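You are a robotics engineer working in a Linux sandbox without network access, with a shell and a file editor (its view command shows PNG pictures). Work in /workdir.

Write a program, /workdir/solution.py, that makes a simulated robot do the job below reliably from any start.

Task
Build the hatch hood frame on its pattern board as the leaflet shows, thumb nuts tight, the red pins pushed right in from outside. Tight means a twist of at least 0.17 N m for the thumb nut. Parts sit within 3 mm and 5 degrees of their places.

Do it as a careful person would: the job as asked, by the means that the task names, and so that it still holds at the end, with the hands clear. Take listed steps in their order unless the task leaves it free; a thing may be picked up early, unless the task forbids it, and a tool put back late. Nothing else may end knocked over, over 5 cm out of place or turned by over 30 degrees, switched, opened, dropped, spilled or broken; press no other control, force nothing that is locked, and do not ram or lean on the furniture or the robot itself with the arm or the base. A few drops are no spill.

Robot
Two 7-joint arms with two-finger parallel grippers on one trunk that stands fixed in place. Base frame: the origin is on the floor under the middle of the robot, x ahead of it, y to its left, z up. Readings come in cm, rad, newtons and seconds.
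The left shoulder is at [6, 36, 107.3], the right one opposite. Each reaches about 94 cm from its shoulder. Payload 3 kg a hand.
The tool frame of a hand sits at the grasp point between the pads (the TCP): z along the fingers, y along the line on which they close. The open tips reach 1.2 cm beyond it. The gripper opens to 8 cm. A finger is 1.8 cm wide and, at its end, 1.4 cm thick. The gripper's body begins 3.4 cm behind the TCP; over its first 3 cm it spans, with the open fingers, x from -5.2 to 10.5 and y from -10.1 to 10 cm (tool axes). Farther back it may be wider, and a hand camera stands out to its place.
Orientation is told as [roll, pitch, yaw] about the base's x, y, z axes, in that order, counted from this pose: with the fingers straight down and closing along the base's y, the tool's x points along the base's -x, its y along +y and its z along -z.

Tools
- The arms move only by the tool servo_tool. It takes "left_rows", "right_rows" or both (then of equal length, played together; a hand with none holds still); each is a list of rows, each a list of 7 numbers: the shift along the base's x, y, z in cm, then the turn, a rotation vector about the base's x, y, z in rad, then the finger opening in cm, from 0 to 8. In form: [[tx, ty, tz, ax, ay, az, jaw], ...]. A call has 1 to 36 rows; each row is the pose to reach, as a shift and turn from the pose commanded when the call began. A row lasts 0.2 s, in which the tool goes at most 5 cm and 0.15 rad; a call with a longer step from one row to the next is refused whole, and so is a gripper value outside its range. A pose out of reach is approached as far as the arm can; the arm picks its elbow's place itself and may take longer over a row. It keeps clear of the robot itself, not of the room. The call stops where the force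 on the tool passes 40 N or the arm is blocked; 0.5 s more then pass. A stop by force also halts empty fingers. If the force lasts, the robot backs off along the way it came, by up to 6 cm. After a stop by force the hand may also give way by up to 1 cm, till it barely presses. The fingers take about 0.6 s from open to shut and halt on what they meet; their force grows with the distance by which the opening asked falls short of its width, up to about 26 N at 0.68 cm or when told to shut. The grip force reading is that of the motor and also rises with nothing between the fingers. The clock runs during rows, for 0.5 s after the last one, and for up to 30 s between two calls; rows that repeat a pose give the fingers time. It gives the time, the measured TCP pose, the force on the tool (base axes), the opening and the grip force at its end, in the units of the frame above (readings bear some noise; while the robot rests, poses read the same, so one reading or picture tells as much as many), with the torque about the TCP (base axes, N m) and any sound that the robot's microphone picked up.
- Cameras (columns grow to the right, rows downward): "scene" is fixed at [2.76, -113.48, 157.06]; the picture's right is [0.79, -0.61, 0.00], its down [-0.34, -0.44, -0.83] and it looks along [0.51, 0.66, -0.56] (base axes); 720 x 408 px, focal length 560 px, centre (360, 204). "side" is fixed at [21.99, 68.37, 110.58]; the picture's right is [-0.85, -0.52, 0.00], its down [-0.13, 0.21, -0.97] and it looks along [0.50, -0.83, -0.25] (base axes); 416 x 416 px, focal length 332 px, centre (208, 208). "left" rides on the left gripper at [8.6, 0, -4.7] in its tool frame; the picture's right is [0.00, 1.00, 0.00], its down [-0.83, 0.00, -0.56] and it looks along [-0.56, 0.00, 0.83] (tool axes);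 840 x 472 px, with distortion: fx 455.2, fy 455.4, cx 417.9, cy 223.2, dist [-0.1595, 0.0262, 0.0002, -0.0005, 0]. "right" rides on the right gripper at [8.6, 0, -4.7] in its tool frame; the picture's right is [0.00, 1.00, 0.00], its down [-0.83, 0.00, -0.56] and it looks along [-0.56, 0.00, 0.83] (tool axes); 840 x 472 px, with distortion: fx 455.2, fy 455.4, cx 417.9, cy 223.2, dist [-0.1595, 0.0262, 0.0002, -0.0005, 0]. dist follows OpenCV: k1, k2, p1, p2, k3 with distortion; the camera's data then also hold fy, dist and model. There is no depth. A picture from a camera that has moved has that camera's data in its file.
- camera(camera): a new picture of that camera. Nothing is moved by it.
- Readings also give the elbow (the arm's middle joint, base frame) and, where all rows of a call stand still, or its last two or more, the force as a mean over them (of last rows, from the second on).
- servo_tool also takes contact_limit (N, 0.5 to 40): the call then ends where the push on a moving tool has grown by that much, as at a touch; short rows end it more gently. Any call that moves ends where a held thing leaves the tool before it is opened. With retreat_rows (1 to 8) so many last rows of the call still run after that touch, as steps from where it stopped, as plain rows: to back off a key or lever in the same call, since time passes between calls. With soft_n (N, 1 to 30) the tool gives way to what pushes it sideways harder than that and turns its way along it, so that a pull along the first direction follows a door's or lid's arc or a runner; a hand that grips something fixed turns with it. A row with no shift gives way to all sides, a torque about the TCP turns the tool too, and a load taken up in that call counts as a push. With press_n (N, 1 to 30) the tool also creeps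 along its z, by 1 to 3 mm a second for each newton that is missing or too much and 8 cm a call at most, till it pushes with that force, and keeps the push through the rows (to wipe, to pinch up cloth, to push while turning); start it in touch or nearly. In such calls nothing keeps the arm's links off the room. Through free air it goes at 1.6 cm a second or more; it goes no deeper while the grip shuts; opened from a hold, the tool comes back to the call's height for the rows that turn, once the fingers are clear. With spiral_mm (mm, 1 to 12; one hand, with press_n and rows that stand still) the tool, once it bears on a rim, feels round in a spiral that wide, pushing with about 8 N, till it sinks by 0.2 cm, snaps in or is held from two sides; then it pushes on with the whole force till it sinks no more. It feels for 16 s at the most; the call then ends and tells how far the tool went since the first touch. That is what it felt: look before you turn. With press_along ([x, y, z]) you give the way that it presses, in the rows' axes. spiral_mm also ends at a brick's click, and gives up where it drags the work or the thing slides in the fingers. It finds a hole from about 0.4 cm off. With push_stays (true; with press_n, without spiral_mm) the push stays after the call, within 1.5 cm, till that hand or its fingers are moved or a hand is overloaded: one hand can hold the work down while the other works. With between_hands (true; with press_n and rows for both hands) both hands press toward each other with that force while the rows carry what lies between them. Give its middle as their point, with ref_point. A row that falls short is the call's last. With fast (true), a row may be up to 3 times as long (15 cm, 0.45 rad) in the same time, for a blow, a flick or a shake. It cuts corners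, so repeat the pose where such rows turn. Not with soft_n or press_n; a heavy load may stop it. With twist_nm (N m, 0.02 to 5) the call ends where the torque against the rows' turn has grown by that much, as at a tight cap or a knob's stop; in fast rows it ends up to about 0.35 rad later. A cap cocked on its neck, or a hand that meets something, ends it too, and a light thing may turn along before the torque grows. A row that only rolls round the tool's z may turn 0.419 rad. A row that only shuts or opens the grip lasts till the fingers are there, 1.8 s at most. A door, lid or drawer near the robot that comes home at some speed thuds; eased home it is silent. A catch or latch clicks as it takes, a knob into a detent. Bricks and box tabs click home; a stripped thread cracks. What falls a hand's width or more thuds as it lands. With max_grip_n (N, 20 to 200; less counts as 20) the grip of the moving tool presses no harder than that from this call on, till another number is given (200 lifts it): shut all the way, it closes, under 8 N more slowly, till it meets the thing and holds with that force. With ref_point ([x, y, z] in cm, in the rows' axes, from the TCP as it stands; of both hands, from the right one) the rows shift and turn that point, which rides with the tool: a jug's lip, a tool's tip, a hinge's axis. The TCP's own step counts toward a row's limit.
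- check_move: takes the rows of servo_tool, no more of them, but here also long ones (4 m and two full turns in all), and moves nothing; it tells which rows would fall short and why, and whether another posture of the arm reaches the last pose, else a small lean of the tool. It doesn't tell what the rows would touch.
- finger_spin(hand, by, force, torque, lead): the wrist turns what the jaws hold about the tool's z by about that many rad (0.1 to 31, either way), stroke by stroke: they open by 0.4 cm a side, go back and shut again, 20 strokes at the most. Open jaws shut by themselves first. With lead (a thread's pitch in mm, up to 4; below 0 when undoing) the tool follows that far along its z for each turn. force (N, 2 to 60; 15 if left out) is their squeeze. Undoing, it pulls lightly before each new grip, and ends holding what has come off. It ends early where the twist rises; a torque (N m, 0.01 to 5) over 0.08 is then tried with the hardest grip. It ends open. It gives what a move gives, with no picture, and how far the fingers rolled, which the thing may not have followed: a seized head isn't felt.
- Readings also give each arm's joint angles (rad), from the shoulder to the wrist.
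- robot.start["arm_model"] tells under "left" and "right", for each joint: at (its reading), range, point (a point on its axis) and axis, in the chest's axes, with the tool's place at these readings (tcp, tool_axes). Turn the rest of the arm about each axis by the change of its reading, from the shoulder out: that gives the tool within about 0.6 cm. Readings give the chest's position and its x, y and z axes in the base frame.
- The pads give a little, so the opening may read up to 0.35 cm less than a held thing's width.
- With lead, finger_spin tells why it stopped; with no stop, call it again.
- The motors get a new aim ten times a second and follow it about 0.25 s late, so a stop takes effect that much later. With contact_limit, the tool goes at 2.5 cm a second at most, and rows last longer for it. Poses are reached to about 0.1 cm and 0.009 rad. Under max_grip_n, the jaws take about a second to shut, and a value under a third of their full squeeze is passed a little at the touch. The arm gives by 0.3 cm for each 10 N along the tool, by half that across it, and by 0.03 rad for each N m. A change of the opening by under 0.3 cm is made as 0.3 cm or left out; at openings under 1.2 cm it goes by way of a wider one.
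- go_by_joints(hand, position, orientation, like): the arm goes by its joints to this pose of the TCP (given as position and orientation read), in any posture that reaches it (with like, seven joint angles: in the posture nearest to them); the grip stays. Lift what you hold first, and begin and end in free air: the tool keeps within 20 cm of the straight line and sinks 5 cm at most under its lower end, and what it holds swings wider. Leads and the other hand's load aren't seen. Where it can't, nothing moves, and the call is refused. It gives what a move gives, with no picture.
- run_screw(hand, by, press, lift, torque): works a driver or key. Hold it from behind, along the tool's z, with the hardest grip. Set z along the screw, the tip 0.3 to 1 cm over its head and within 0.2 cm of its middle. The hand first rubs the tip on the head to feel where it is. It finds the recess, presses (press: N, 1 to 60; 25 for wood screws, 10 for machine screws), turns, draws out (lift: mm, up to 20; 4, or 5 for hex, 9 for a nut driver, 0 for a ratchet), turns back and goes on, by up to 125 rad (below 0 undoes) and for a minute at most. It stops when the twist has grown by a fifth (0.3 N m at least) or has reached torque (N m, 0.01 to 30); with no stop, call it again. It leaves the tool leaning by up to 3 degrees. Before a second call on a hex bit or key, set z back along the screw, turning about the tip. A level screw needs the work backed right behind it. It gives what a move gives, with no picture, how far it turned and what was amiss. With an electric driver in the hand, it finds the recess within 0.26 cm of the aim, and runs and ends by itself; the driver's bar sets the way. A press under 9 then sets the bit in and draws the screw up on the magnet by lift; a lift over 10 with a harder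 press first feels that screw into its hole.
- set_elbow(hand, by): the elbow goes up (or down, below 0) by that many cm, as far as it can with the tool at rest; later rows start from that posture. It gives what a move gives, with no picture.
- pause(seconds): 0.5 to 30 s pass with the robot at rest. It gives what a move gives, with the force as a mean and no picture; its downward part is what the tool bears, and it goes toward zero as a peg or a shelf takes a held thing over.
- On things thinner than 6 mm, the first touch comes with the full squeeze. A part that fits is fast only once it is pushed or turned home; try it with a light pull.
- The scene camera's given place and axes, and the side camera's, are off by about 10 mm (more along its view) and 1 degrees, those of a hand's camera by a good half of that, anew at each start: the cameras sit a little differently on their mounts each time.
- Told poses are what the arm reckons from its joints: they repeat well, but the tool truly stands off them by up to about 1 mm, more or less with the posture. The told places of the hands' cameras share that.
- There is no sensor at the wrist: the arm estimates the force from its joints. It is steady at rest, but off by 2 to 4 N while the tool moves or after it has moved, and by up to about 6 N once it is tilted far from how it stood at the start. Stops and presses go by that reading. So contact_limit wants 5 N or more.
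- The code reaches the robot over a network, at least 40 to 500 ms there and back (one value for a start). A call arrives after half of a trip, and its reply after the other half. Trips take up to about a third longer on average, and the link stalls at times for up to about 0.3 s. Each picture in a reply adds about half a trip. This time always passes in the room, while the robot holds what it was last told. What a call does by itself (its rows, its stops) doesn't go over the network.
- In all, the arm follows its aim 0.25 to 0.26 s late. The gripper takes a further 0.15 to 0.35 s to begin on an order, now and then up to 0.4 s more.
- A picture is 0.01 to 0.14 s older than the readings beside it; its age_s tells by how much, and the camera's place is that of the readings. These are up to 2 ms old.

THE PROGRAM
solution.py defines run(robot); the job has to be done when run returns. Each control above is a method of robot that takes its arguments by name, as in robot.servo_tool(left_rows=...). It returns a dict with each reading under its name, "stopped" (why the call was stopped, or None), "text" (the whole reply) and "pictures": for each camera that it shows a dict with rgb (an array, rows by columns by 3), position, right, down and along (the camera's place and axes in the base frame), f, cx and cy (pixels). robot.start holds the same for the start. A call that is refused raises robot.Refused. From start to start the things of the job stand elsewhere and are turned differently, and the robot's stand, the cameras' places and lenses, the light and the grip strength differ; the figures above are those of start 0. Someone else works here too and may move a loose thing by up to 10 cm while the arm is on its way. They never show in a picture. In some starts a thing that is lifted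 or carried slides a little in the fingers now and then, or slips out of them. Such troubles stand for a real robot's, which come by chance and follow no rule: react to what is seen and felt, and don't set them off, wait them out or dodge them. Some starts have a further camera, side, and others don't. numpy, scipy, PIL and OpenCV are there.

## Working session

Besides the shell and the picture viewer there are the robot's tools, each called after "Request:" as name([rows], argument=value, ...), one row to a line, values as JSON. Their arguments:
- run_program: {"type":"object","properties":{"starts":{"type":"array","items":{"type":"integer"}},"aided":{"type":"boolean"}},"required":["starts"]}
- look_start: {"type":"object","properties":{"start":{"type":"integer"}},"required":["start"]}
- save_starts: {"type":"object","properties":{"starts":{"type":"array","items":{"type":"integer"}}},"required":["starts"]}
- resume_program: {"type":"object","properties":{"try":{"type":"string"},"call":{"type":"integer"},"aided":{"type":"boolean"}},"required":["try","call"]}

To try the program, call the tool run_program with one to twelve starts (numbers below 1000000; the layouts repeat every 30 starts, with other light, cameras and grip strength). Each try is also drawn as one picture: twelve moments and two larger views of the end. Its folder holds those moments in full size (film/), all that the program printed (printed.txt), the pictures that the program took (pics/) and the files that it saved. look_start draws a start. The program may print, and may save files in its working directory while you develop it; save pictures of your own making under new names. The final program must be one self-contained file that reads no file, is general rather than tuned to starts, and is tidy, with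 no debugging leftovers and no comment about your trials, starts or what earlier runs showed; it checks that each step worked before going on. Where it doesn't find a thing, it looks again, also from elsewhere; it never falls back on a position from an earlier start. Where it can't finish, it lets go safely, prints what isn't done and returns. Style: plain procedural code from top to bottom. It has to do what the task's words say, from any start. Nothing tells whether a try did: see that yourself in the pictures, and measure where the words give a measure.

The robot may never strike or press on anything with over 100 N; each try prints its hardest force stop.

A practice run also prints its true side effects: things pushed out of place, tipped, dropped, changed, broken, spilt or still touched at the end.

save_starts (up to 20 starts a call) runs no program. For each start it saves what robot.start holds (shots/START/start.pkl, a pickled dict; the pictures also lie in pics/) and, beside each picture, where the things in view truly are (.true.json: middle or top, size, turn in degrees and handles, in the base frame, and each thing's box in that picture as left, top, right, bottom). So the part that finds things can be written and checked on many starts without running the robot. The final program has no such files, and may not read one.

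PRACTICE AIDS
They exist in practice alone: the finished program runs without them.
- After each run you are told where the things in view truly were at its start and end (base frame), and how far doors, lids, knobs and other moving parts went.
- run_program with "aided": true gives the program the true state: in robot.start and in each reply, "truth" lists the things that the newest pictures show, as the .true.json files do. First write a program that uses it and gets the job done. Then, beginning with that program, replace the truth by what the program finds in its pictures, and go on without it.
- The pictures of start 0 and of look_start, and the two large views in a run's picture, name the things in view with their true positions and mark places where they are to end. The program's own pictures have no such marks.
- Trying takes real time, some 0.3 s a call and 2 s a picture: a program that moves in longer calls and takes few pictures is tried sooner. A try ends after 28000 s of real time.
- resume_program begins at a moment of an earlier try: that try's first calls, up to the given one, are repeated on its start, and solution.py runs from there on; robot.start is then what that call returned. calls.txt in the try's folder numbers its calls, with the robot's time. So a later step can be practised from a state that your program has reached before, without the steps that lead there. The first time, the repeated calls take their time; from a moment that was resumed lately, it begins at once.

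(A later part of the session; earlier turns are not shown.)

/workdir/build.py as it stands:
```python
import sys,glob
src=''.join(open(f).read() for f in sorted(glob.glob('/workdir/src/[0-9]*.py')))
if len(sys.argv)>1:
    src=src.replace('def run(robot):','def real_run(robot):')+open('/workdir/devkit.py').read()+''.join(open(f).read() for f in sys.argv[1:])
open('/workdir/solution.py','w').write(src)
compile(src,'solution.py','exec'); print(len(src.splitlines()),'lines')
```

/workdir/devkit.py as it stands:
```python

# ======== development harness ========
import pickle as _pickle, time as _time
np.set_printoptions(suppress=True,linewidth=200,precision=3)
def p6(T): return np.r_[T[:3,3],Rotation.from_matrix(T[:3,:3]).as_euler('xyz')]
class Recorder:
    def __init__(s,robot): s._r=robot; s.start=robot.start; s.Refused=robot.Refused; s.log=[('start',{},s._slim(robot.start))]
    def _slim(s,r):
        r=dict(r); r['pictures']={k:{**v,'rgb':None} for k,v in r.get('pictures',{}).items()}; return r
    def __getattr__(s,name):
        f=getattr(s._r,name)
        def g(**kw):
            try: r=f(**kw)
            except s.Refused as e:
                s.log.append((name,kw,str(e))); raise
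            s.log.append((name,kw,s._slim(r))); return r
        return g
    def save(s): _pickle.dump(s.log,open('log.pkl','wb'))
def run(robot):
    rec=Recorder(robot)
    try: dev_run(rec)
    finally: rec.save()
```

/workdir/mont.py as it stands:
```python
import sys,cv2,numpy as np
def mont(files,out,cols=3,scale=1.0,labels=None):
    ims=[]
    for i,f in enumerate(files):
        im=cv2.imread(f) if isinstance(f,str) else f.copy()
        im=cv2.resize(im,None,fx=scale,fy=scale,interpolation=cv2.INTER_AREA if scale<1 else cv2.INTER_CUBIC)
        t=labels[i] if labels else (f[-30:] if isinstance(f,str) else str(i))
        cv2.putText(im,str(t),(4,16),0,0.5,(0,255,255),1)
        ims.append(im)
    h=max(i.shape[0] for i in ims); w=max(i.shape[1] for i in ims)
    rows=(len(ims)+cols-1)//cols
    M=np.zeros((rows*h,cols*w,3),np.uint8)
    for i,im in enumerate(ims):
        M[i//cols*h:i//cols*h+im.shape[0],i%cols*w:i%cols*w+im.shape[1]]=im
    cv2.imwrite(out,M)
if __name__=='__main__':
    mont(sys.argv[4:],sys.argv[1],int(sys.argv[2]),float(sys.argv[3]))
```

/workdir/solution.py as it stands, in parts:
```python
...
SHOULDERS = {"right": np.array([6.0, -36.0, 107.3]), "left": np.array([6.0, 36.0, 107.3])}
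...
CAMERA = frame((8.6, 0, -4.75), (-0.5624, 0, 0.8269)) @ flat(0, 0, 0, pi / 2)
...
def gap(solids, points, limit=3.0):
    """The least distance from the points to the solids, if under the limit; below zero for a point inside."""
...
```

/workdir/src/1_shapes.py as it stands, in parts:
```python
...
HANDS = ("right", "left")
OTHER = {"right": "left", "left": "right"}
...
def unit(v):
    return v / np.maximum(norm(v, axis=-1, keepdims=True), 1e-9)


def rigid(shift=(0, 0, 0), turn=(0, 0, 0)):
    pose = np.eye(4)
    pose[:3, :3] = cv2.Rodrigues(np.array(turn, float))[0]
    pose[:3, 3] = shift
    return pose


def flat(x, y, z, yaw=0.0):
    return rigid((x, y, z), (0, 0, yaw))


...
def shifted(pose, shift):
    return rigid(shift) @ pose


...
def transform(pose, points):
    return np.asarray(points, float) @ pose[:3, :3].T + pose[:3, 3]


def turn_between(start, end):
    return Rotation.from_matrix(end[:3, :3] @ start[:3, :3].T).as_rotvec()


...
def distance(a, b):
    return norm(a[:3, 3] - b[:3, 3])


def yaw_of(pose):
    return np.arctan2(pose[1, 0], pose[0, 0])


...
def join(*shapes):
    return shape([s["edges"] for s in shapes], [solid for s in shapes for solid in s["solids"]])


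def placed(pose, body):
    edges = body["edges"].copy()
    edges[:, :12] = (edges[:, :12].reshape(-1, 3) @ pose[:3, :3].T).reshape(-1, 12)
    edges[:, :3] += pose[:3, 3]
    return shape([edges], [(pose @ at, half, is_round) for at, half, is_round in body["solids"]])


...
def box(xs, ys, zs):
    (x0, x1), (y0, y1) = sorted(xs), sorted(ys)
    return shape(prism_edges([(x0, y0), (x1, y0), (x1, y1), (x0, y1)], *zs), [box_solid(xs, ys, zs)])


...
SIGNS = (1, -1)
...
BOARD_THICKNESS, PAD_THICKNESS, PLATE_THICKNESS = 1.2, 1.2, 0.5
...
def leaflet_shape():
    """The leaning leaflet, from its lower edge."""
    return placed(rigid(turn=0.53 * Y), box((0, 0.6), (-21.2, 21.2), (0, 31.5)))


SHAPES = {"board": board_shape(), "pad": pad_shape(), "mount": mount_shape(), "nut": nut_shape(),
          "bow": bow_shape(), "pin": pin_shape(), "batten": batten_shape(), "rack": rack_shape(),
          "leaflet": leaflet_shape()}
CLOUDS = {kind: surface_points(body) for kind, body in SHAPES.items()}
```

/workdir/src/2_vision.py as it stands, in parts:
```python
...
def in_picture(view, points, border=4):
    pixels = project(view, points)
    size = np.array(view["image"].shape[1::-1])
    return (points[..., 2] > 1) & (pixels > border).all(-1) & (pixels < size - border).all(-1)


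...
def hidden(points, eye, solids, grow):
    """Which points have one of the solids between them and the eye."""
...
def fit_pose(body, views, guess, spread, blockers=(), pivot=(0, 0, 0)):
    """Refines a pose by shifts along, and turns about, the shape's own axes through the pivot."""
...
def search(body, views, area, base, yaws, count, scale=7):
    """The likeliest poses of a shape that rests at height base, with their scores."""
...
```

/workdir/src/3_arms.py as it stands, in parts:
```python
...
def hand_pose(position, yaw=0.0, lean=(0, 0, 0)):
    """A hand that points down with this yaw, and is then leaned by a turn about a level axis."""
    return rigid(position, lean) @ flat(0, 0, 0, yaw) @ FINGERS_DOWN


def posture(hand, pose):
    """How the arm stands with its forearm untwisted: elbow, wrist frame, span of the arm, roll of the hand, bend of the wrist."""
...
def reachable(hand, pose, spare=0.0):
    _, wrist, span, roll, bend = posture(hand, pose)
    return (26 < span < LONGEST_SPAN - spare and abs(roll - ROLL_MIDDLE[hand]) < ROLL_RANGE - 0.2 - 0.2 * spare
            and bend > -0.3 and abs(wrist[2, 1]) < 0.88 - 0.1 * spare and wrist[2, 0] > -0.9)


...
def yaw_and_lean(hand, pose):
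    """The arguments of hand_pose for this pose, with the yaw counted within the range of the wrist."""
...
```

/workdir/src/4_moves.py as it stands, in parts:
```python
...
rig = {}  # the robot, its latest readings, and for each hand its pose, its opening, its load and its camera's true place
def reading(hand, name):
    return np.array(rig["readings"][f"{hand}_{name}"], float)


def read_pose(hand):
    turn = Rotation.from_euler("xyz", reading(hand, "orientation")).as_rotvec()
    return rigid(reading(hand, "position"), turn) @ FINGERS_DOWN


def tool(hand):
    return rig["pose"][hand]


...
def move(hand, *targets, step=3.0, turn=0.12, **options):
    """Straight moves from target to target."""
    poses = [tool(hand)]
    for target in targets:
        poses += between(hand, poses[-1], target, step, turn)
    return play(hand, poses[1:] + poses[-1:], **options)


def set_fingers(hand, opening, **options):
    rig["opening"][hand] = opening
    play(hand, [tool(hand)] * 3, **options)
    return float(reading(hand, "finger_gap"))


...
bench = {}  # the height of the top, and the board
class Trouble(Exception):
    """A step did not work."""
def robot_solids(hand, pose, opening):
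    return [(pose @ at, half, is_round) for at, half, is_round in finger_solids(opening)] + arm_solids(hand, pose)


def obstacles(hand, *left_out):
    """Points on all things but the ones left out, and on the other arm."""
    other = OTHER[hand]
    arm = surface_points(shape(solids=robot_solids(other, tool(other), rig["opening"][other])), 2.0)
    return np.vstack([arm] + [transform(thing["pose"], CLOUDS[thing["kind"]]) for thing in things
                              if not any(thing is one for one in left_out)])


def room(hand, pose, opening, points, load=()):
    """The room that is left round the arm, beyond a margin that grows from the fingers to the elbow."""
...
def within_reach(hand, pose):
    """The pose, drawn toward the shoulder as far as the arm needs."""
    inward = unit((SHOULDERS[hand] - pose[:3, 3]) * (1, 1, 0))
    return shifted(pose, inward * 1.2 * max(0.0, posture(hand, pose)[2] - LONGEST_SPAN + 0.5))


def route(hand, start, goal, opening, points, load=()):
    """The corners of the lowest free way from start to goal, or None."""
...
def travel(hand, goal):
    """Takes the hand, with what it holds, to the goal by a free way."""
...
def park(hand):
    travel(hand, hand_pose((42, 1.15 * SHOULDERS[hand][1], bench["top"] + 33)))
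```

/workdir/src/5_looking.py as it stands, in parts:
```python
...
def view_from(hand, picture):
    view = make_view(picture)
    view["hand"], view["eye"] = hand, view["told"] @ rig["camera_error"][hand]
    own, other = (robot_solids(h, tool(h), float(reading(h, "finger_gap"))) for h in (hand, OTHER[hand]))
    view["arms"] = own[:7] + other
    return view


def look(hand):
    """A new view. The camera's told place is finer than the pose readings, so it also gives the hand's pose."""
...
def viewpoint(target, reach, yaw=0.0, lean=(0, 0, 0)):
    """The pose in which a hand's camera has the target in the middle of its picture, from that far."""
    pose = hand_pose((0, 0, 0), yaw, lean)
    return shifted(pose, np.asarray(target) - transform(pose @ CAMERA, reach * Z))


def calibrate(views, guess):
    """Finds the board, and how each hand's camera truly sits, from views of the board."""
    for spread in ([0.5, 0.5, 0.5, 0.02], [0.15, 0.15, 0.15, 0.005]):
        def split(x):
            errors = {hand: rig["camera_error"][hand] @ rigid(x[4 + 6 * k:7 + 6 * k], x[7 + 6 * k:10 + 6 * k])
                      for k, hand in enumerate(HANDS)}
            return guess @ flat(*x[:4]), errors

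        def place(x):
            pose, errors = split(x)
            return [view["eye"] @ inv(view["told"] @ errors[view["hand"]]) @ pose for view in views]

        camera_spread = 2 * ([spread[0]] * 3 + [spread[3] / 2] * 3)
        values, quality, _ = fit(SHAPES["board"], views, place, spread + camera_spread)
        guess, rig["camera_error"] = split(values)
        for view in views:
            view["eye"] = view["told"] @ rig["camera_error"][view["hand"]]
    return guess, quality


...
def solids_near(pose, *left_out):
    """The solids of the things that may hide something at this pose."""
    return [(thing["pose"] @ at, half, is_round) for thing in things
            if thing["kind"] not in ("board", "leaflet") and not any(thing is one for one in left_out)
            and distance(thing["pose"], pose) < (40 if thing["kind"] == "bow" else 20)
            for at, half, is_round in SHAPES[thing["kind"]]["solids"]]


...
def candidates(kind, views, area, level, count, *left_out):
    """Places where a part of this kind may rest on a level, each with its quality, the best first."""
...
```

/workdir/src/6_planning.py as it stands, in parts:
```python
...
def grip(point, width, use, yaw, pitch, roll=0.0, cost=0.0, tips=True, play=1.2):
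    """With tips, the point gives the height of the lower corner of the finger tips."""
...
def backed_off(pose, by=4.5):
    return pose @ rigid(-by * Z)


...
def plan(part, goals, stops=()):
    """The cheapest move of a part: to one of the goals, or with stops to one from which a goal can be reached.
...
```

View /workdir/tmp/m.png

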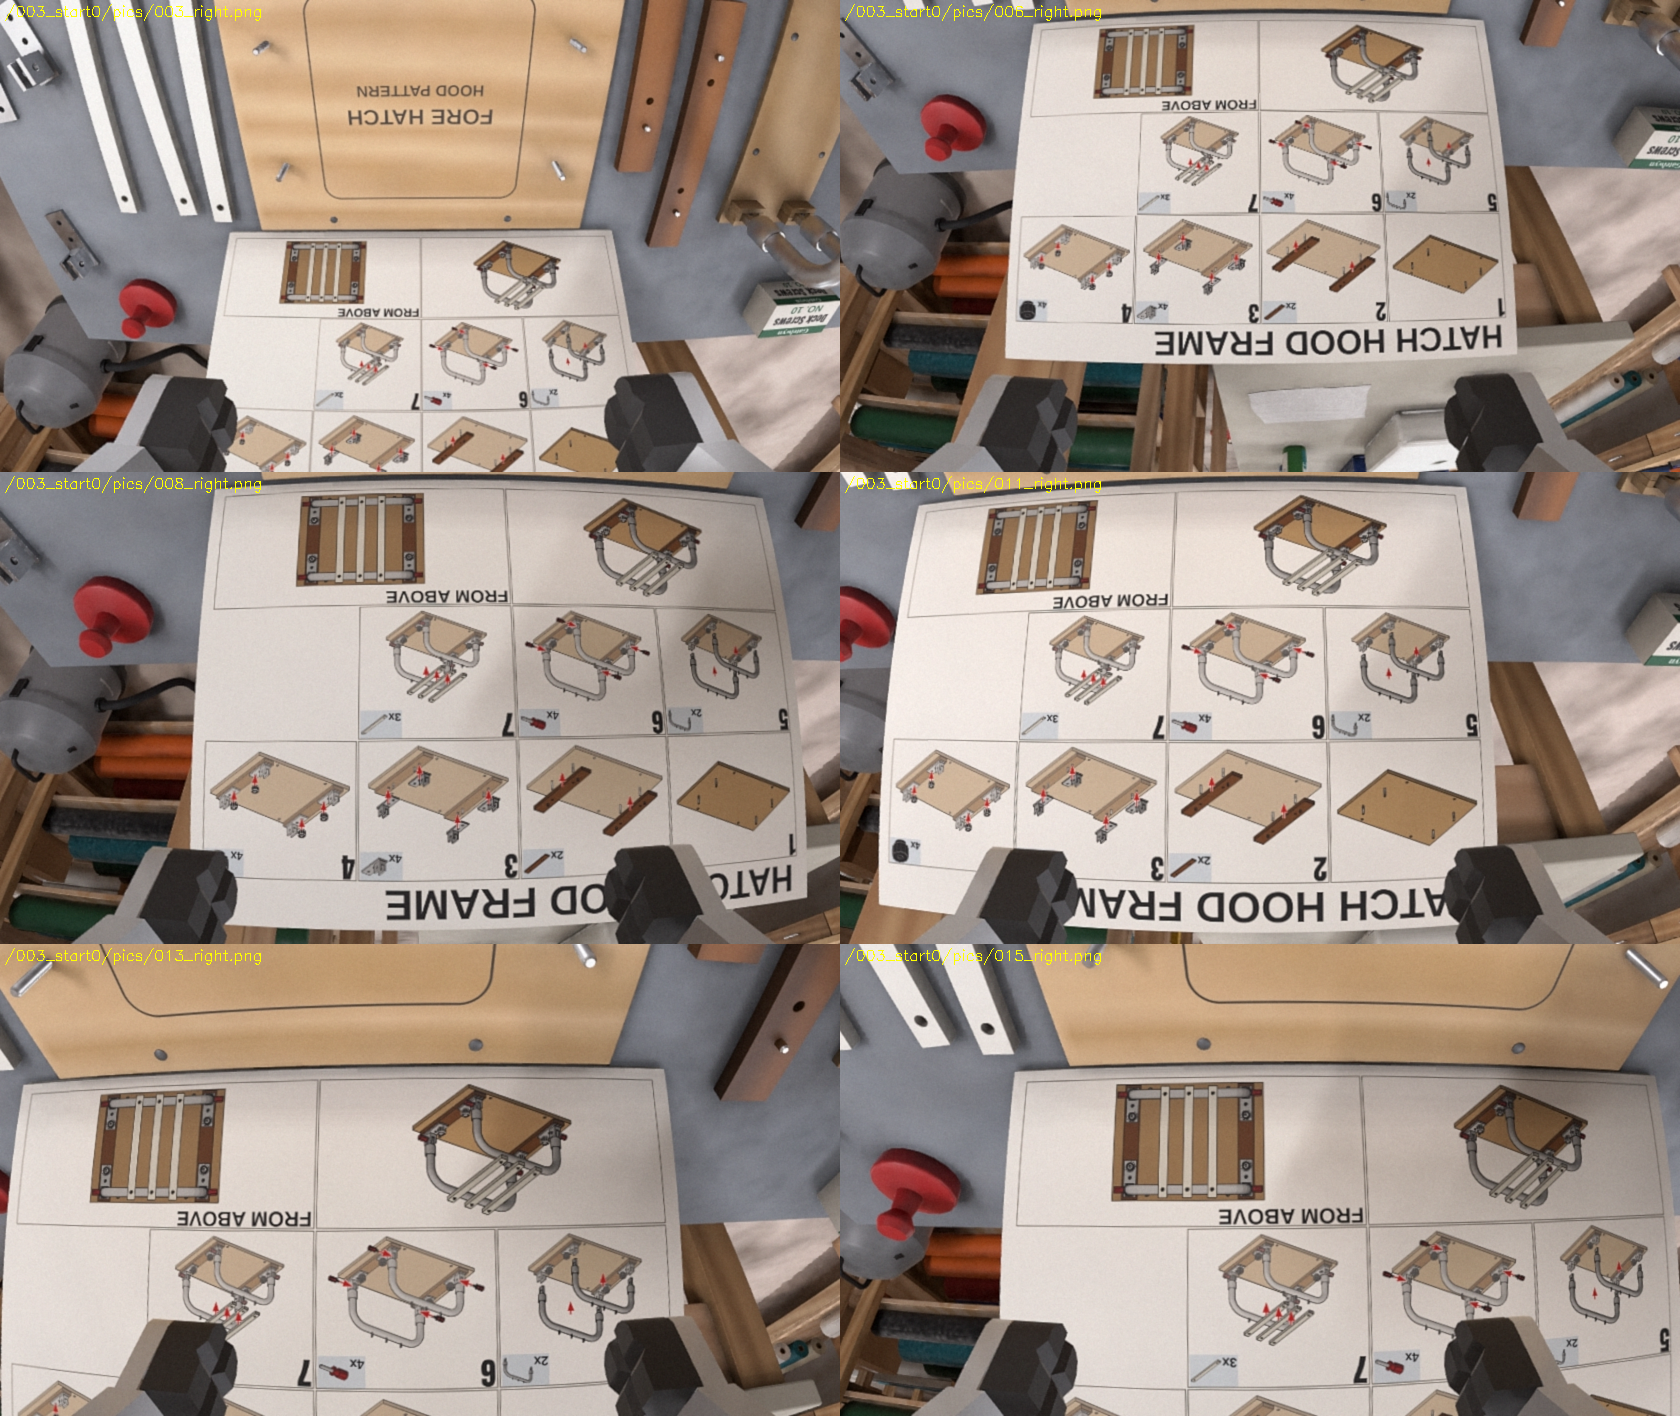

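```bash
cd /workdir && python - <<'E'
import re
s=open('src/5_looking.py').read()
s=s.replace('''    view["arms"] = own[:7] + other
    return view
''','''    view["arms"] = own[:7] + other
    rig["view"][hand] = view
    return view
''')
s=s.replace('''def calibrate(views, guess):
    """Finds the board, and how each hand's camera truly sits, from views of the board."""
    for spread in ([0.5, 0.5, 0.5, 0.02], [0.15, 0.15, 0.15, 0.005]):''','''def calibrate(views, guess):
    """Finds the board, and how each hand's camera truly sits, from views of the board."""
    for spread in ([0.8, 0.8, 0.8, 0.025], [0.3, 0.3, 0.3, 0.01], [0.1, 0.1, 0.1, 0.004]):''')
open('src/5_looking.py','w').write(s)
E
cat > src/7_survey.py <<'E'


# ---------------------------------------------------------------- finding things

KIT = {"pad": 2, "batten": 3, "mount": 4, "pin": 4, "nut": 4}
LEAST_QUALITY = {"board": 0.35, "rack": 0.3, "bow": 0.25, "pad": 0.22, "batten": 0.35, "mount": 0.3, "pin": 0.25, "nut": 0.18}


def add_thing(kind, pose, built=False):
    things.append({"kind": kind, "pose": pose, "built": built})


def observe(hand, spots, reaches, earlier=(), steep=1.0, *left_out):
    """A view of the spots, from a free place that sees them well and otherwise than the earlier views, or None."""
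    spots = np.atleast_2d(spots)
    target, points = spots.mean(0), obstacles(hand)
    blockers = solids_near(rigid(target), *left_out) + robot_solids(OTHER[hand], tool(OTHER[hand]), rig["opening"][OTHER[hand]])
    present_yaw, options = yaw_and_lean(hand, tool(hand))[0], []
    for reach, yaw, tilt in itertools.product(reaches, np.arange(-8, 8) * pi / 8, (-0.5, -0.25, 0.0, 0.25, 0.45)):
        pose = viewpoint(target, reach, yaw, transform(flat(0, 0, 0, yaw), tilt * Y))
        if reachable(hand, pose, 1.0):
            eye = pose @ CAMERA
            alike = max([eye[:3, 2] @ unit(target - view["eye"][:3, 3]) for view in earlier], default=0)
            options.append((0.05 * reach + tilt ** 2 + 8 * posture(hand, pose)[1][2, 1] ** 2 + 2 * steep * eye[2, 2] + 2.5 * max(0, alike) ** 3
                            + 0.1 * abs(yaw_and_lean(hand, pose)[0] - present_yaw), pose))
    rated = []
    for cost, pose in sorted(options, key=lambda option: option[0]):
        if (len(rated) < 4 or cost < sorted(entry[0] for entry in rated)[3]) and room(hand, pose, 8.0, points) > 1.2:
            eye = pose @ CAMERA
            covered = hidden(spots, eye[:3, 3], blockers + robot_solids(hand, pose, 8.0)[:6], 0.3)
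            share = np.mean(in_picture(rig["view"][hand], transform(inv(eye), spots), 30) & ~covered)
            rated += [(cost + 4 * (1 - share), pose)] if share > 0.3 else []
    for _, pose in sorted(rated, key=lambda option: option[0])[:4]:
        if route(hand, tool(hand), pose, 8.0, points) is not None:
            rig["opening"][hand] = 8.0
            travel(hand, pose)
            return look(hand)
    return None


def nearer_hand(point):
    return min(HANDS, key=lambda hand: norm(point - SHOULDERS[hand]))


def find_board():
    """Looks over the bench from high up. Returns the board's rough pose and the view that shows it."""
    for y in (-14, -32, 4):
        move("right", viewpoint((75, y, 75), 38, 0, 0.3 * Y), step=3.5)
        view = look("right")
        _, pose = max(((score, pose) for height in (72, 73.5, 75, 76.5, 78) for pose, score in
                       search(SHAPES["board"], [view], ((60, 95), (y - 26, y + 26)), height, np.arange(-0.3, 0.31, 0.02), 1, 3)),
                      key=lambda entry: entry[0])
        pose, quality, _ = fit_pose(SHAPES["board"], [view], pose, [0.5, 0.5, 0.8, 0.015, 0.015, 0.02])
        if quality > LEAST_QUALITY["board"]:
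            return flat(*pose[:3, 3], yaw_of(pose)), view
    raise Trouble("the pattern board was not found")


def set_bench(board):
    """Starts the list of things with the board and the leaflet that leans behind it."""
    bench.update(board=board, top=board[2, 3] - BOARD_THICKNESS)
    things.clear()
    add_thing("board", board, built=True)
    add_thing("leaflet", board @ flat(14.2, 0, -0.9))


def bench_area(middle=None, size=None):
    """The part of the bench that is searched: all of it, or a square about a point."""
    x, y, _ = bench["board"][:3, 3]
    whole = np.array([(x - 27, x + 31), (y - 54, y + 48)])
    if middle is None:
        return whole
    return np.clip(np.add.outer(middle[:2], (-size, size)), whole[:, :1], whole[:, 1:])


def add_rack(views):
    quality, rack = candidates("rack", views, bench_area(), bench["top"], 3)[0]
    if quality < LEAST_QUALITY["rack"]:
        raise Trouble("the rack with the bows was not found")
    add_thing("rack", rack)
    for s in SIGNS:
        add_thing("bow", rack @ flat(0, s * 3.6, 0.8, pi / 2))


def overlaps(kind, pose, *left_out):
    """Whether a part at this pose would be inside another thing."""
    solids = placed(pose, SHAPES[kind])["solids"]
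    return any(gap(solids, transform(thing["pose"], CLOUDS[thing["kind"]])) < -0.25 or thing["kind"] == kind and distance(thing["pose"], pose) < 1
               for thing in things if not any(thing is one for one in left_out))


def add_loose_parts(views):
    for kind, number in KIT.items():
        for quality, pose in candidates(kind, views, bench_area(), bench["top"], 3 * number + 2):
            known = sum(thing["kind"] == kind for thing in things)
            if known < number and quality > LEAST_QUALITY[kind] and not overlaps(kind, pose):
                add_thing(kind, pose)
    return [kind for kind, number in KIT.items() if sum(thing["kind"] == kind for thing in things) < number]


def survey():
    """Finds the board, the true places of both cameras, and all parts."""
    high = max(108.0, *(tool(hand)[2, 3] for hand in HANDS))
    for hand in HANDS:
        move(hand, shifted(tool(hand), (high - tool(hand)[2, 3]) * Z))
    move("left", hand_pose((42, 41, high)), step=3.5)
    board, view = find_board()
    set_bench(board)
    board_views, views = [view], []
    move("right", hand_pose((42, -41, high)), step=3.5)
    for spot, yaw in (((-4, 38, -1), 0.0), ((-2, 36, -1), -1.2), ((-4, 24, -1), 0.0)):
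        move("left", within_reach("left", viewpoint(transform(board, spot), 39, yaw, 0.1 * Y)), step=3.5)
        views.append(look("left"))
    add_rack(views)
    for hand, side in (("left", 1), ("right", -1)):
        own = []
        for spot in ((-5, 4 * side, 0), (-6, 2 * side, 0), (-4, 6 * side, 0), (-7, 0, 0), (-6, 5 * side, 0)):
            own += filter(None, [observe(hand, transform(board, spot), (20, 26), own, 0.3)])
        board_views += own
        spots = ((-17, 8), (-16, 26), (-2, 22), (6, 22)) if side > 0 else ((-16, -8), (-16, -24), (-15, -40), (4, -40), (4, -25), (14, -32))
        for x, y in spots:
            views += filter(None, [observe(hand, transform(board, (x, y, -1)), (25, 31, 37))])
        park(hand)
    board, quality = calibrate(board_views, board)
    if quality < LEAST_QUALITY["board"]:
        raise Trouble("the board could not be measured")
    views += board_views
    for view in views:
        view["eye"] = view["told"] @ rig["camera_error"][view["hand"]]
    set_bench(board)
    add_rack(views)
    return views, add_loose_parts(views)
E
cat > src/8_handling.py <<'E'


# ---------------------------------------------------------------- taking and fitting parts

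def solids_of(part):
    return placed(part["pose"], SHAPES[part["kind"]])["solids"]


def anchor(view, about, *left_out):
    """Corrects the place of a view's camera by where it sees the board and what is built on it. Returns the correction."""
    built = [thing for thing in things if thing["built"] and not any(thing is one for one in left_out)]
    body = join(*[placed(thing["pose"], SHAPES[thing["kind"]]) for thing in built])
    body["edges"] = body["edges"][norm(body["edges"][:, :3] - about, axis=1) < 17]
    seen, quality, count = fit_pose(body, [view], np.eye(4), [0.12, 0.12, 0.1, 0.004, 0.004, 0.004], solids_near(rigid(about), *built), about)
    note("anchor", quality, count, transform(seen, about) - about, turn_between(np.eye(4), seen))
    correction = inv(seen) if quality > 0.25 else np.eye(4)
    view["eye"] = correction @ view["eye"]
    return correction


def measure(part, views, spread, pivot=(0, 0, 0)):
    """Refines the pose of a part, if the views show it there."""
    kind = part["kind"]
    pose, quality, count = fit_pose(SHAPES[kind], views, part["pose"], spread, solids_near(part["pose"], part), pivot)
    note("measure", kind, quality, count, p6(inv(part["pose"]) @ pose))
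    if quality < LEAST_QUALITY[kind] or count < 20:
        return False
    part["pose"] = pose
    return True


def lying_spread(kind, size):
    return [size, size, 0.05, 0, 0, size * {"nut": 0, "pin": 0.3, "mount": 0.25}.get(kind, 0.07)]


def holding(hand, grip):
    return -0.45 < float(reading(hand, "finger_gap")) - grip["width"] < 0.3


def let_go(hand, grip):
    """Opens the fingers and draws them back."""
    part, rig["held"][hand] = rig["held"][hand], None
    if part:
        part["pose"] = tool(hand) @ part["in_hand"]
    set_fingers(hand, grip["opening"])
    move(hand, backed_off(tool(hand)), step=1.5)


def take(part, hand, grip):
    kind = part["kind"]
    rig["opening"][hand] = grip["opening"]
    travel(hand, backed_off(part["pose"] @ grip["pose"]))
    if not measure(part, [look(hand)], lying_spread(kind, 0.2)):
        raise Trouble(f"the {kind} is not where it was")
    target = part["pose"] @ grip["pose"]
    stopped = move(hand, backed_off(target, 3.5), target, step=1.0, contact_limit=12)
    note("down", stopped, p6(inv(target) @ tool(hand)), reading(hand, "wrist_force"))
    if distance(tool(hand), target) > 0.3:
        move(hand, backed_off(target))
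        raise Trouble(f"something is in the way to the {kind}")
    set_fingers(hand, 0.0)
    note("shut", reading(hand, "finger_gap"), reading(hand, "grasp_force"), reading(hand, "wrist_force"))
    if not holding(hand, grip):
        let_go(hand, grip)
        raise Trouble(f"the fingers missed the {kind}")
    part["in_hand"], rig["held"][hand] = inv(grip["pose"]), part


def align(part, hand, grip, target):
    """Looks and corrects until the held part is at the target, as measured against the assembly."""
    pivot = grip["pose"][:3, 3]
    for attempt in range(6):
        view = look(hand)
        part["pose"] = view["tool"] @ part["in_hand"]
        size = 0.08 if attempt else 0.2
        if not holding(hand, grip) or not measure(part, [view], [size, size, size, 0.02, 0.04, 0.02], pivot):
            raise Trouble(f"the {part['kind']} has slipped")
        part["in_hand"] = inv(view["tool"]) @ part["pose"]
        seen = anchor(view, target[:3, 3]) @ part["pose"]
        note("align", p6(inv(target) @ seen))
        if distance(seen, target) < 0.05 and norm(turn_between(seen, target)) < 0.01:
            break
        aim = target @ inv(seen) @ tool(hand)
        move(hand, shifted(aim, 0.5 * Z), aim, step=0.5)
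    return target @ inv(seen)
E
cat >> devkit.py <<'E'
def note(*a):
    with open('notes.txt','a') as f:
        print('%4d %7.1f'%(len(rig['robot'].log)-1,rig['readings']['time_s']),*[round(x,3) if isinstance(x,float) else x for x in a],file=f)
def save_state(name):
    keep={k:v for k,v in rig.items() if k not in('robot','view')}
    _pickle.dump((keep,things,bench),open(name+'.pkl','wb')); note('STATE',name)
def show_truth(*names):
    for t in rig['readings'].get('truth') or []:
        if t['name'] in names: note('truth',t['name'],t['centre'],t.get('yaw'))
E
cat > exp/common.py <<'E'
def dev_begin(robot):
    rig.update(robot=robot,readings=dict(robot.start),opening={h:8.0 for h in HANDS},held={h:None for h in HANDS},
               camera_error={h:np.eye(4) for h in HANDS},camera_offsets={h:[] for h in HANDS},view={})
    rig['pose']={h:read_pose(h) for h in HANDS}
    for h in HANDS:
        if h in robot.start.get('pictures',{}): view_from(h,robot.start['pictures'][h])
    bench['top']=74.0
E
cat > exp/e4.py <<'E'
def dev_run(robot):
    dev_begin(robot); t0=_time.time()
    views,missing=survey()
    print('survey',_time.time()-t0,rig['readings']['time_s'],missing,p6(bench['board']),[p6(rig['camera_error'][h]) for h in HANDS])
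    _pickle.dump([{**v,'image':None,'gradients':None} for v in views],open('views.pkl','wb'))
    for t in things: note(t['kind'],p6(t['pose']))
    save_state('s0')
    B=bench['board']
    goals=[{'pose':B@flat(0,-13,0,a),'way':3.5*Z} for a in (0,pi)]
    parts=[p for p in things if p['kind']=='pad']
    res=[plan(p,goals) for p in parts]; k=int(np.argmin([r[0] for r in res])); c,hand,grip,goal=res[k]; part=parts[k]
    if hand is None:
        goals=[{'pose':B@flat(0,13,0,a),'way':3.5*Z} for a in (0,pi)]
        res=[plan(p,goals) for p in parts]; k=int(np.argmin([r[0] for r in res])); c,hand,grip,goal=res[k]; part=parts[k]
    note('plan',c,hand,p6(grip['pose']),grip['use'],p6(goal['pose']))
    take(part,hand,grip)
    move(hand,shifted(tool(hand),2*Z),step=1.0); look(hand); show_truth('teak pad')
    hover=shifted(goal['pose'],goal['way'])
    travel(hand,hover@grip['pose'])
    align(part,hand,grip,hover); show_truth('teak pad')
    start=tool(hand)
    s=move(hand,shifted(start,-goal['way']-0.2*Z),step=0.4,contact_limit=8)
    note('insert',s,tool(hand)[:3,3]-start[:3,3],reading(hand,'wrist_force'),rig['readings']['text'])
    look(hand); show_truth('teak pad')
    let_go(hand,grip); v=look(hand); show_truth('teak pad')
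    anchor(v,goal['pose'][:3,3]); measure(part,[v],[.1,.1,.1,.01,.01,.01]); note('final',p6(inv(goal['pose'])@part['pose']))
E
python build.py exp/common.py exp/e4.py
```

```text
1248 lines
```

Request:
run_program(starts=[0,11], aided=true)

```text
start 0: the program crashed; ended at 25 s after 12 calls; force stops 0; side effects: none; picture: runs/008_start0/film.png
truly, at the start (base frame, cm): teak pad middle [69.3, 5.0, 75.0], turned -88.0 degrees; teak pad middle [78.8, 11.1, 75.0], turned -88.0 degrees; deck mount middle [67.9, -53.5, 75.6], turned -71.0 degrees; quick pin middle [58.7, -18.3, 74.7], turned -167.0 degrees; deck mount middle [71.6, -59.9, 75.6], turned 94.0 degrees; quick pin middle [56.6, -27.7, 74.7], turned 175.0 degrees; deck mount middle [91.3, -58.2, 75.6], turned -77.0 degrees; quick pin middle [57.3, -34.6, 74.7], turned -150.0 degrees; deck mount middle [57.7, -55.2, 75.6], turned 150.0 degrees; quick pin middle [57.2, -44.8, 74.7], turned -167.0 degrees; hood bow middle [74.0, 27.1, 83.6], turned 0.0 degrees; hood bow middle [74.0, 19.9, 83.6], turned 0.0 degrees; roof batten middle [75.5, -36.5, 74.5], turned -93.0 degrees; roof batten middle [74.6, -41.3, 74.5], turned -88.0 degrees; roof batten middle [74.2, -47.2, 74.5], turned -93.0 degrees; thumb nut middle [56.2, 12.9, 75.0], turned -107.0 degrees
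truly, at the end (base frame, cm): teak pad middle [69.3, 5.0, 75.0], turned -88.0 degrees; teak pad middle [78.8, 11.1, 75.0], turned -88.0 degrees; deck mount middle [67.9, -53.5, 75.6], turned -71.0 degrees; quick pin middle [58.7, -18.3, 74.7], turned -167.0 degrees; deck mount middle [71.6, -59.9, 75.6], turned 94.0 degrees; quick pin middle [56.6, -27.7, 74.7], turned 175.0 degrees; deck mount middle [91.3, -58.2, 75.6], turned -77.0 degrees; quick pin middle [57.3, -34.6, 74.7], turned -150.0 degrees; deck mount middle [57.7, -55.2, 75.6], turned 150.0 degrees; quick pin middle [57.2, -44.8, 74.7], turned -167.0 degrees; hood bow middle [74.0, 27.1, 83.6], turned 0.0 degrees; hood bow middle [74.0, 19.9, 83.6], turned 0.0 degrees; roof batten middle [75.5, -36.5, 74.5], turned -93.0 degrees; roof batten middle [74.6, -41.3, 74.5], turned -88.0 degrees; roof batten middle [74.2, -47.2, 74.5], turned -93.0 degrees; thumb nut middle [56.2, 12.9, 75.0], turned -107.0 degrees
Traceback (most recent call last):
  File "solution.py", line 1205, in run
    try: dev_run(rec)
         ~~~~~~~^^^^^
  File "solution.py", line 1225, in dev_run
    views,missing=survey()
                  ~~~~~~^^
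  File "solution.py", line 1081, in survey
    add_rack(views)
    ~~~~~~~~^^^^^^^
  File "solution.py", line 1046, in add_rack
    raise Trouble("the rack with the bows was not found")
<run_path>.Trouble: the rack with the bows was not found

start 11: the program crashed; ended at 24 s after 12 calls; force stops 0; side effects: none; picture: runs/008_start11/film.png
truly, at the start (base frame, cm): teak pad middle [67.3, 10.1, 75.0], turned -84.0 degrees; teak pad middle [73.0, 18.4, 75.0], turned -94.0 degrees; deck mount middle [66.0, -49.9, 75.6], turned -155.0 degrees; quick pin middle [58.7, -15.8, 74.7], turned 179.0 degrees; deck mount middle [56.0, -53.7, 75.6], turned 14.0 degrees; quick pin middle [57.1, -25.0, 74.7], turned 158.0 degrees; deck mount middle [85.1, -48.6, 75.6], turned -85.0 degrees; quick pin middle [57.6, -33.1, 74.7], turned 174.0 degrees; deck mount middle [76.6, -51.1, 75.6], turned -14.0 degrees; quick pin middle [56.6, -41.8, 74.7], turned -156.0 degrees; hood bow middle [74.0, 32.1, 83.6], turned 0.0 degrees; hood bow middle [74.0, 24.9, 83.6], turned 0.0 degrees; roof batten middle [75.8, -31.8, 74.5], turned -92.0 degrees; roof batten middle [73.2, -38.7, 74.5], turned -91.0 degrees; roof batten middle [76.0, -42.8, 74.5], turned -90.0 degrees; thumb nut middle [55.9, 21.2, 75.0], turned 72.0 degrees
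truly, at the end (base frame, cm): teak pad middle [67.3, 10.1, 75.0], turned -84.0 degrees; teak pad middle [73.0, 18.4, 75.0], turned -94.0 degrees; deck mount middle [66.0, -49.9, 75.6], turned -155.0 degrees; quick pin middle [58.7, -15.8, 74.7], turned 179.0 degrees; deck mount middle [56.0, -53.7, 75.6], turned 14.0 degrees; quick pin middle [57.1, -25.0, 74.7], turned 158.0 degrees; deck mount middle [85.1, -48.6, 75.6], turned -85.0 degrees; quick pin middle [57.6, -33.1, 74.7], turned 174.0 degrees; deck mount middle [76.6, -51.1, 75.6], turned -14.0 degrees; quick pin middle [56.6, -41.8, 74.7], turned -156.0 degrees; hood bow middle [74.0, 32.1, 83.6], turned 0.0 degrees; hood bow middle [74.0, 24.9, 83.6], turned 0.0 degrees; roof batten middle [75.8, -31.8, 74.5], turned -92.0 degrees; roof batten middle [73.2, -38.7, 74.5], turned -91.0 degrees; roof batten middle [76.0, -42.8, 74.5], turned -90.0 degrees; thumb nut middle [55.9, 21.2, 75.0], turned 72.0 degrees
Traceback (most recent call last):
  File "solution.py", line 1205, in run
    try: dev_run(rec)
         ~~~~~~~^^^^^
  File "solution.py", line 1225, in dev_run
    views,missing=survey()
                  ~~~~~~^^
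  File "solution.py", line 1081, in survey
    add_rack(views)
    ~~~~~~~~^^^^^^^
  File "solution.py", line 1046, in add_rack
    raise Trouble("the rack with the bows was not found")
<run_path>.Trouble: the rack with the bows was not found
```

```bash
cd /workdir && python - <<'E'
s=open('src/7_survey.py').read()
a=s.index('def survey():')
s=s[:a]+'''def views_over(hand, spots):
    """Views of these places on the bench, which are given from the middle of the board."""
    return [view for x, y in spots if (view := observe(hand, transform(bench["board"], (x, y, -1)), (25, 31, 37, 42)))]


def survey():
    """Finds the board, the true places of both cameras, and all parts."""
    high = max(108.0, *(tool(hand)[2, 3] for hand in HANDS))
    for hand in HANDS:
        move(hand, shifted(tool(hand), (high - tool(hand)[2, 3]) * Z))
    move("left", hand_pose((42, 41, high)), step=3.5)
    board, view = find_board()
    set_bench(board)
    views = [view]
    for hand, side in zip(HANDS, (-1, 1)):
        for spot in ((-5, 4 * side, 0), (-6, 2 * side, 0), (-4, 6 * side, 0), (-7, 0, 0), (-6, 5 * side, 0)):
            own = [view for view in views if view["hand"] == hand]
            views += filter(None, [observe(hand, transform(board, spot), (20, 26), own, 0.3)])
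        if hand == "right":
            park(hand)
    board, quality = calibrate(views, board)
    note("calibrate", quality)
    if quality < LEAST_QUALITY["board"]:
        raise Trouble("the board could not be measured")
    set_bench(board)
    views += views_over("left", [(-6, 38), (2, 38)])
    add_rack(views)
    views += views_over("left", [(6, 22), (-2, 22), (-16, 26), (-17, 8)])
    park("left")
    views += views_over("right", [(-16, -8), (-16, -24), (-15, -40), (4, -40), (14, -34), (4, -25)])
    return views, add_loose_parts(views)
'''
s=s.replace('''    """Starts the list of things with the board and the leaflet that leans behind it."""''','''    """Starts the list of things with the board, the leaflet that leans behind it, and the room beside it that is yet unseen."""''')
s=s.replace('''    add_thing("leaflet", board @ flat(14.2, 0, -0.9))
''','''    add_thing("leaflet", board @ flat(14.2, 0, -0.9))
    add_thing("unseen", board)
''')
s=s.replace('''    quality, rack = candidates("rack", views, bench_area(), bench["top"], 3)[0]
''','''    quality, rack = candidates("rack", views, bench_area(), bench["top"], 3)[0]
    note("rack", quality, p6(rack))
''').replace('''    add_thing("rack", rack)
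''','''    things[:] = [thing for thing in things if thing["kind"] != "unseen"]
    add_thing("rack", rack)
''')
open('src/7_survey.py','w').write(s)
s=open('src/1_shapes.py').read()
s=s.replace('''"leaflet": leaflet_shape()}''','''"leaflet": leaflet_shape(), "unseen": join(*[box((-20, 20), (s * 28, s * 55), (0, 19)) for s in SIGNS])}''')
open('src/1_shapes.py','w').write(s)
s=open('src/5_looking.py').read()
s=s.replace('''not in ("board", "leaflet") and''','''not in ("board", "leaflet", "unseen") and''')
open('src/5_looking.py','w').write(s)
E
python build.py exp/common.py exp/e4.py
```

```text
1250 lines
```

Request:
run_program(starts=[0,11], aided=true)

```text
start 0: the program crashed; ended at 150 s after 62 calls; force stops 0; side effects: hood pad0 is still touched; picture: runs/009_start0/film.png
truly, at the start (base frame, cm): teak pad middle [69.3, 5.0, 75.0], turned -88.0 degrees; teak pad middle [78.8, 11.1, 75.0], turned -88.0 degrees; deck mount middle [67.9, -53.5, 75.6], turned -71.0 degrees; quick pin middle [58.7, -18.3, 74.7], turned -167.0 degrees; deck mount middle [71.6, -59.9, 75.6], turned 94.0 degrees; quick pin middle [56.6, -27.7, 74.7], turned 175.0 degrees; deck mount middle [91.3, -58.2, 75.6], turned -77.0 degrees; quick pin middle [57.3, -34.6, 74.7], turned -150.0 degrees; deck mount middle [57.7, -55.2, 75.6], turned 150.0 degrees; quick pin middle [57.2, -44.8, 74.7], turned -167.0 degrees; hood bow middle [74.0, 27.1, 83.6], turned 0.0 degrees; hood bow middle [74.0, 19.9, 83.6], turned 0.0 degrees; roof batten middle [75.5, -36.5, 74.5], turned -93.0 degrees; roof batten middle [74.6, -41.3, 74.5], turned -88.0 degrees; roof batten middle [74.2, -47.2, 74.5], turned -93.0 degrees; thumb nut middle [56.2, 12.9, 75.0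], turned -107.0 degrees
truly, at the end (base frame, cm): teak pad middle [69.3, 5.0, 77.0], turned -88.0 degrees; teak pad middle [78.8, 11.1, 75.0], turned -88.0 degrees; deck mount middle [67.9, -53.5, 75.6], turned -71.0 degrees; quick pin middle [58.7, -18.3, 74.7], turned -167.0 degrees; deck mount middle [71.6, -59.9, 75.6], turned 94.0 degrees; quick pin middle [56.6, -27.7, 74.7], turned 175.0 degrees; deck mount middle [91.3, -58.2, 75.6], turned -77.0 degrees; quick pin middle [57.3, -34.6, 74.7], turned -150.0 degrees; deck mount middle [57.7, -55.2, 75.6], turned 150.0 degrees; quick pin middle [57.2, -44.8, 74.7], turned -167.0 degrees; hood bow middle [74.0, 27.1, 83.6], turned 0.0 degrees; hood bow middle [74.0, 19.9, 83.6], turned 0.0 degrees; roof batten middle [75.5, -36.5, 74.5], turned -93.0 degrees; roof batten middle [74.6, -41.3, 74.5], turned -88.0 degrees; roof batten middle [74.2, -47.2, 74.5], turned -93.0 degrees; thumb nut middle [56.2, 12.9, 75.0], turned -107.0 degrees
survey 113.78794407844543 109.9 [] [ 75.858 -16.075  75.247   0.      0.     -0.001] [array([-0.001,  0.266,  0.473,  0.002, -0.004,  0.01 ]), array([-0.047,  0.778, -0.22 ,  0.004, -0.003, -0.009])]
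Traceback (most recent call last):
  File "solution.py", line 1207, in run
    try: dev_run(rec)
         ~~~~~~~^^^^^
  File "solution.py", line 1243, in dev_run
    travel(hand,hover@grip['pose'])
    ~~~~~~^^^^^^^^^^^^^^^^^^^^^^^^^
  File "solution.py", line 721, in travel
    raise Trouble(f"there is no free way for the {hand} hand")
<run_path>.Trouble: there is no free way for the right hand

start 11: the program crashed; ended at 148 s after 59 calls; force stops 0; side effects: hood pad0 is still touched; picture: runs/009_start11/film.png
truly, at the start (base frame, cm): teak pad middle [67.3, 10.1, 75.0], turned -84.0 degrees; teak pad middle [73.0, 18.4, 75.0], turned -94.0 degrees; deck mount middle [66.0, -49.9, 75.6], turned -155.0 degrees; quick pin middle [58.7, -15.8, 74.7], turned 179.0 degrees; deck mount middle [56.0, -53.7, 75.6], turned 14.0 degrees; quick pin middle [57.1, -25.0, 74.7], turned 158.0 degrees; deck mount middle [85.1, -48.6, 75.6], turned -85.0 degrees; quick pin middle [57.6, -33.1, 74.7], turned 174.0 degrees; deck mount middle [76.6, -51.1, 75.6], turned -14.0 degrees; quick pin middle [56.6, -41.8, 74.7], turned -156.0 degrees; hood bow middle [74.0, 32.1, 83.6], turned 0.0 degrees; hood bow middle [74.0, 24.9, 83.6], turned 0.0 degrees; roof batten middle [75.8, -31.8, 74.5], turned -92.0 degrees; roof batten middle [73.2, -38.7, 74.5], turned -91.0 degrees; roof batten middle [76.0, -42.8, 74.5], turned -90.0 degrees; thumb nut middle [55.9, 21.2, 75.0], turned 72.0 degrees
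truly, at the end (base frame, cm): teak pad middle [67.3, 10.0, 76.9], turned -84.0 degrees; teak pad middle [73.0, 18.4, 75.0], turned -94.0 degrees; deck mount middle [66.0, -49.9, 75.6], turned -155.0 degrees; quick pin middle [58.7, -15.8, 74.7], turned 179.0 degrees; deck mount middle [56.0, -53.7, 75.6], turned 14.0 degrees; quick pin middle [57.1, -25.0, 74.7], turned 158.0 degrees; deck mount middle [85.1, -48.6, 75.6], turned -85.0 degrees; quick pin middle [57.6, -33.1, 74.7], turned 174.0 degrees; deck mount middle [76.6, -51.1, 75.6], turned -14.0 degrees; quick pin middle [56.6, -41.8, 74.7], turned -156.0 degrees; hood bow middle [74.0, 32.1, 83.6], turned 0.0 degrees; hood bow middle [74.0, 24.9, 83.6], turned 0.0 degrees; roof batten middle [75.8, -31.8, 74.5], turned -92.0 degrees; roof batten middle [73.2, -38.7, 74.5], turned -91.0 degrees; roof batten middle [76.0, -42.8, 74.5], turned -90.0 degrees; thumb nut middle [55.9, 21.2, 75.0], turned 72.0 degrees
survey 113.85513734817505 109.7 [] [ 75.819 -10.997  75.223   0.      0.      0.008] [array([-0.257, -0.138, -0.802, -0.003,  0.005, -0.008]), array([-0.643, -0.672,  0.044, -0.01 , -0.003,  0.001])]
Traceback (most recent call last):
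  File "solution.py", line 1207, in run
    try: dev_run(rec)
         ~~~~~~~^^^^^
  File "solution.py", line 1243, in dev_run
    travel(hand,hover@grip['pose'])
    ~~~~~~^^^^^^^^^^^^^^^^^^^^^^^^^
  File "solution.py", line 721, in travel
    raise Trouble(f"there is no free way for the {hand} hand")
<run_path>.Trouble: there is no free way for the right hand
```

```bash
cd /workdir && cat runs/009_start0/notes.txt runs/009_start11/notes.txt; cat runs/009_start0/calls.txt | cut -c1-150 | tail -12; export OMP_NUM_THREADS=1; python mont.py tmp/m.png 5 0.45 $(ls runs/009_start0/pics/*.png | grep -v 000_)
```

```text
  30    65.8 calibrate 0.688
  34    74.6 rack 0.457 [74.064 23.376 74.095  0.     0.    -0.   ]
  56   109.9 board [ 75.858 -16.075  75.247   0.      0.     -0.001]
  56   109.9 leaflet [ 90.058 -16.084  74.347   0.      0.     -0.001]
  56   109.9 rack [74.064 23.376 74.095  0.     0.    -0.   ]
  56   109.9 bow [74.064 26.976 74.895  0.     0.     1.571]
  56   109.9 bow [74.064 19.776 74.895  0.     0.     1.571]
  56   109.9 pad [78.826 11.045 74.017  0.     0.     0.028]
  56   109.9 pad [69.285  4.95  74.015  0.     0.     0.031]
  56   109.9 batten [ 74.181 -47.223  74.277   0.      0.     -0.06 ]
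  56   109.9 batten [ 74.633 -41.336  74.231   0.      0.      0.033]
  56   109.9 batten [ 75.6   -36.619  74.058   0.      0.     -0.05 ]
  56   109.9 mount [ 74.278 -59.716  74.159   0.      0.     -3.064]
  56   109.9 mount [ 59.12  -52.869  74.114   0.      0.     -2.089]
  56   109.9 mount [ 88.658 -58.822  74.143   0.      0.      0.233]
  56   109.9 mount [ 65.421 -54.346  74.168   0.      0.      0.33 ]
  56   109.9 pin [ 58.788 -18.34   74.839   0.      0.     -1.315]
  56   109.9 pin [ 56.677 -27.8    74.832   0.      0.     -1.626]
  56   109.9 pin [ 57.277 -34.568  74.831   0.      0.      2.1  ]
  56   109.9 pin [ 57.274 -44.802  74.835   0.      0.      1.815]
  56   109.9 nut [ 55.49  -11.835  74.084   0.      0.      0.   ]
  56   109.9 nut [56.197 12.784 74.039  0.     0.     0.   ]
  56   109.9 nut [58.664 -6.913 74.024  0.     0.     0.   ]
  56   109.9 nut [58.309 -1.454 74.055  0.     0.     0.   ]
  56   109.9 STATE s0
  56   109.9 plan 2.582 right [-0.119  0.     1.555  3.142  0.2    3.142] fit [ 75.849 -29.075  75.247   0.      0.     -0.001]
  58   142.7 measure pad 0.75 192 [-0.05   0.109  0.121  0.     0.    -0.   ]
  59   145.9 down None [0. 0. 0. 0. 0. 0.] [-0.6  2.1 -2.7]
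  60   147.7 shut 3.54 25.4 [-0.6  1.9 -2.9]
  62   149.3 truth teak pad [69.3, 5.0, 77.0] -88.0
  62   149.3 truth teak pad [78.8, 11.1, 75.0] -88.0
  28    71.2 calibrate 0.667
  32    79.4 rack 0.361 [74.033 28.479 74.006  0.     0.     0.005]
  53   109.7 board [ 75.819 -10.997  75.223   0.      0.      0.008]
  53   109.7 leaflet [ 90.019 -10.885  74.323   0.      0.      0.008]
  53   109.7 rack [74.033 28.479 74.006  0.     0.     0.005]
  53   109.7 bow [74.014 32.079 74.806  0.     0.     1.576]
  53   109.7 bow [74.051 24.879 74.806  0.     0.     1.576]
  53   109.7 pad [67.253 10.105 74.016  0.     0.     0.103]
  53   109.7 pad [72.84  18.47  74.092  0.     0.    -0.055]
  53   109.7 batten [ 75.813 -31.806  74.06    0.      0.     -0.031]
  53   109.7 batten [ 73.339 -38.739  73.982   0.      0.     -0.021]
  53   109.7 batten [ 76.039 -42.799  74.077   0.      0.     -0.002]
  53   109.7 mount [ 56.749 -56.424  74.008   0.      0.      1.801]
  53   109.7 mount [ 64.915 -47.458  73.975   0.      0.     -1.126]
  53   109.7 mount [ 76.056 -53.707  74.017   0.      0.      1.322]
  53   109.7 mount [ 82.5   -48.912  73.966   0.      0.      0.102]
  53   109.7 pin [ 58.727 -16.015  74.754   0.      0.     -1.547]
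  53   109.7 pin [ 57.19  -25.127  74.783   0.      0.     -1.901]
  53   109.7 pin [ 56.751 -41.776  74.717   0.      0.      1.991]
  53   109.7 pin [ 57.757 -33.149  74.735   0.      0.      1.457]
  53   109.7 nut [60.02  -3.987 74.006  0.     0.     0.   ]
  53   109.7 nut [57.038  1.492 74.039  0.     0.     0.   ]
  53   109.7 nut [54.781 -7.271 74.033  0.     0.     0.   ]
  53   109.7 nut [55.781 21.221 74.017  0.     0.     0.   ]
  53   109.7 STATE s0
  53   109.7 plan 2.579 right [-0.119  0.     1.555  3.142  0.2    3.142] fit [ 75.922 -23.997  75.223   0.      0.      0.008]
  55   141.9 measure pad 0.688 219 [ 0.071 -0.186  0.001  0.     0.     0.003]
  56   144.9 down None [ 0.  0.  0. -0.  0. -0.] [ 1.4 -2.2  0.1]
  57   146.5 shut 3.53 26.1 [ 0.7 -2.2  0.8]
  59   148.0 truth teak pad [67.3, 10.0, 76.9] -84.0
  59   148.0 truth teak pad [73.0, 18.4, 75.0] -94.0
51 104.8 s servo_tool
52 105.1 s camera
53 107.2 s servo_tool
54 107.5 s camera
55 109.9 s servo_tool
56 110.2 s camera
57 142.7 s servo_tool
58 143.0 s camera
59 145.9 s servo_tool
60 147.7 s servo_tool
61 149.3 s servo_tool
62 149.5 s camera
```

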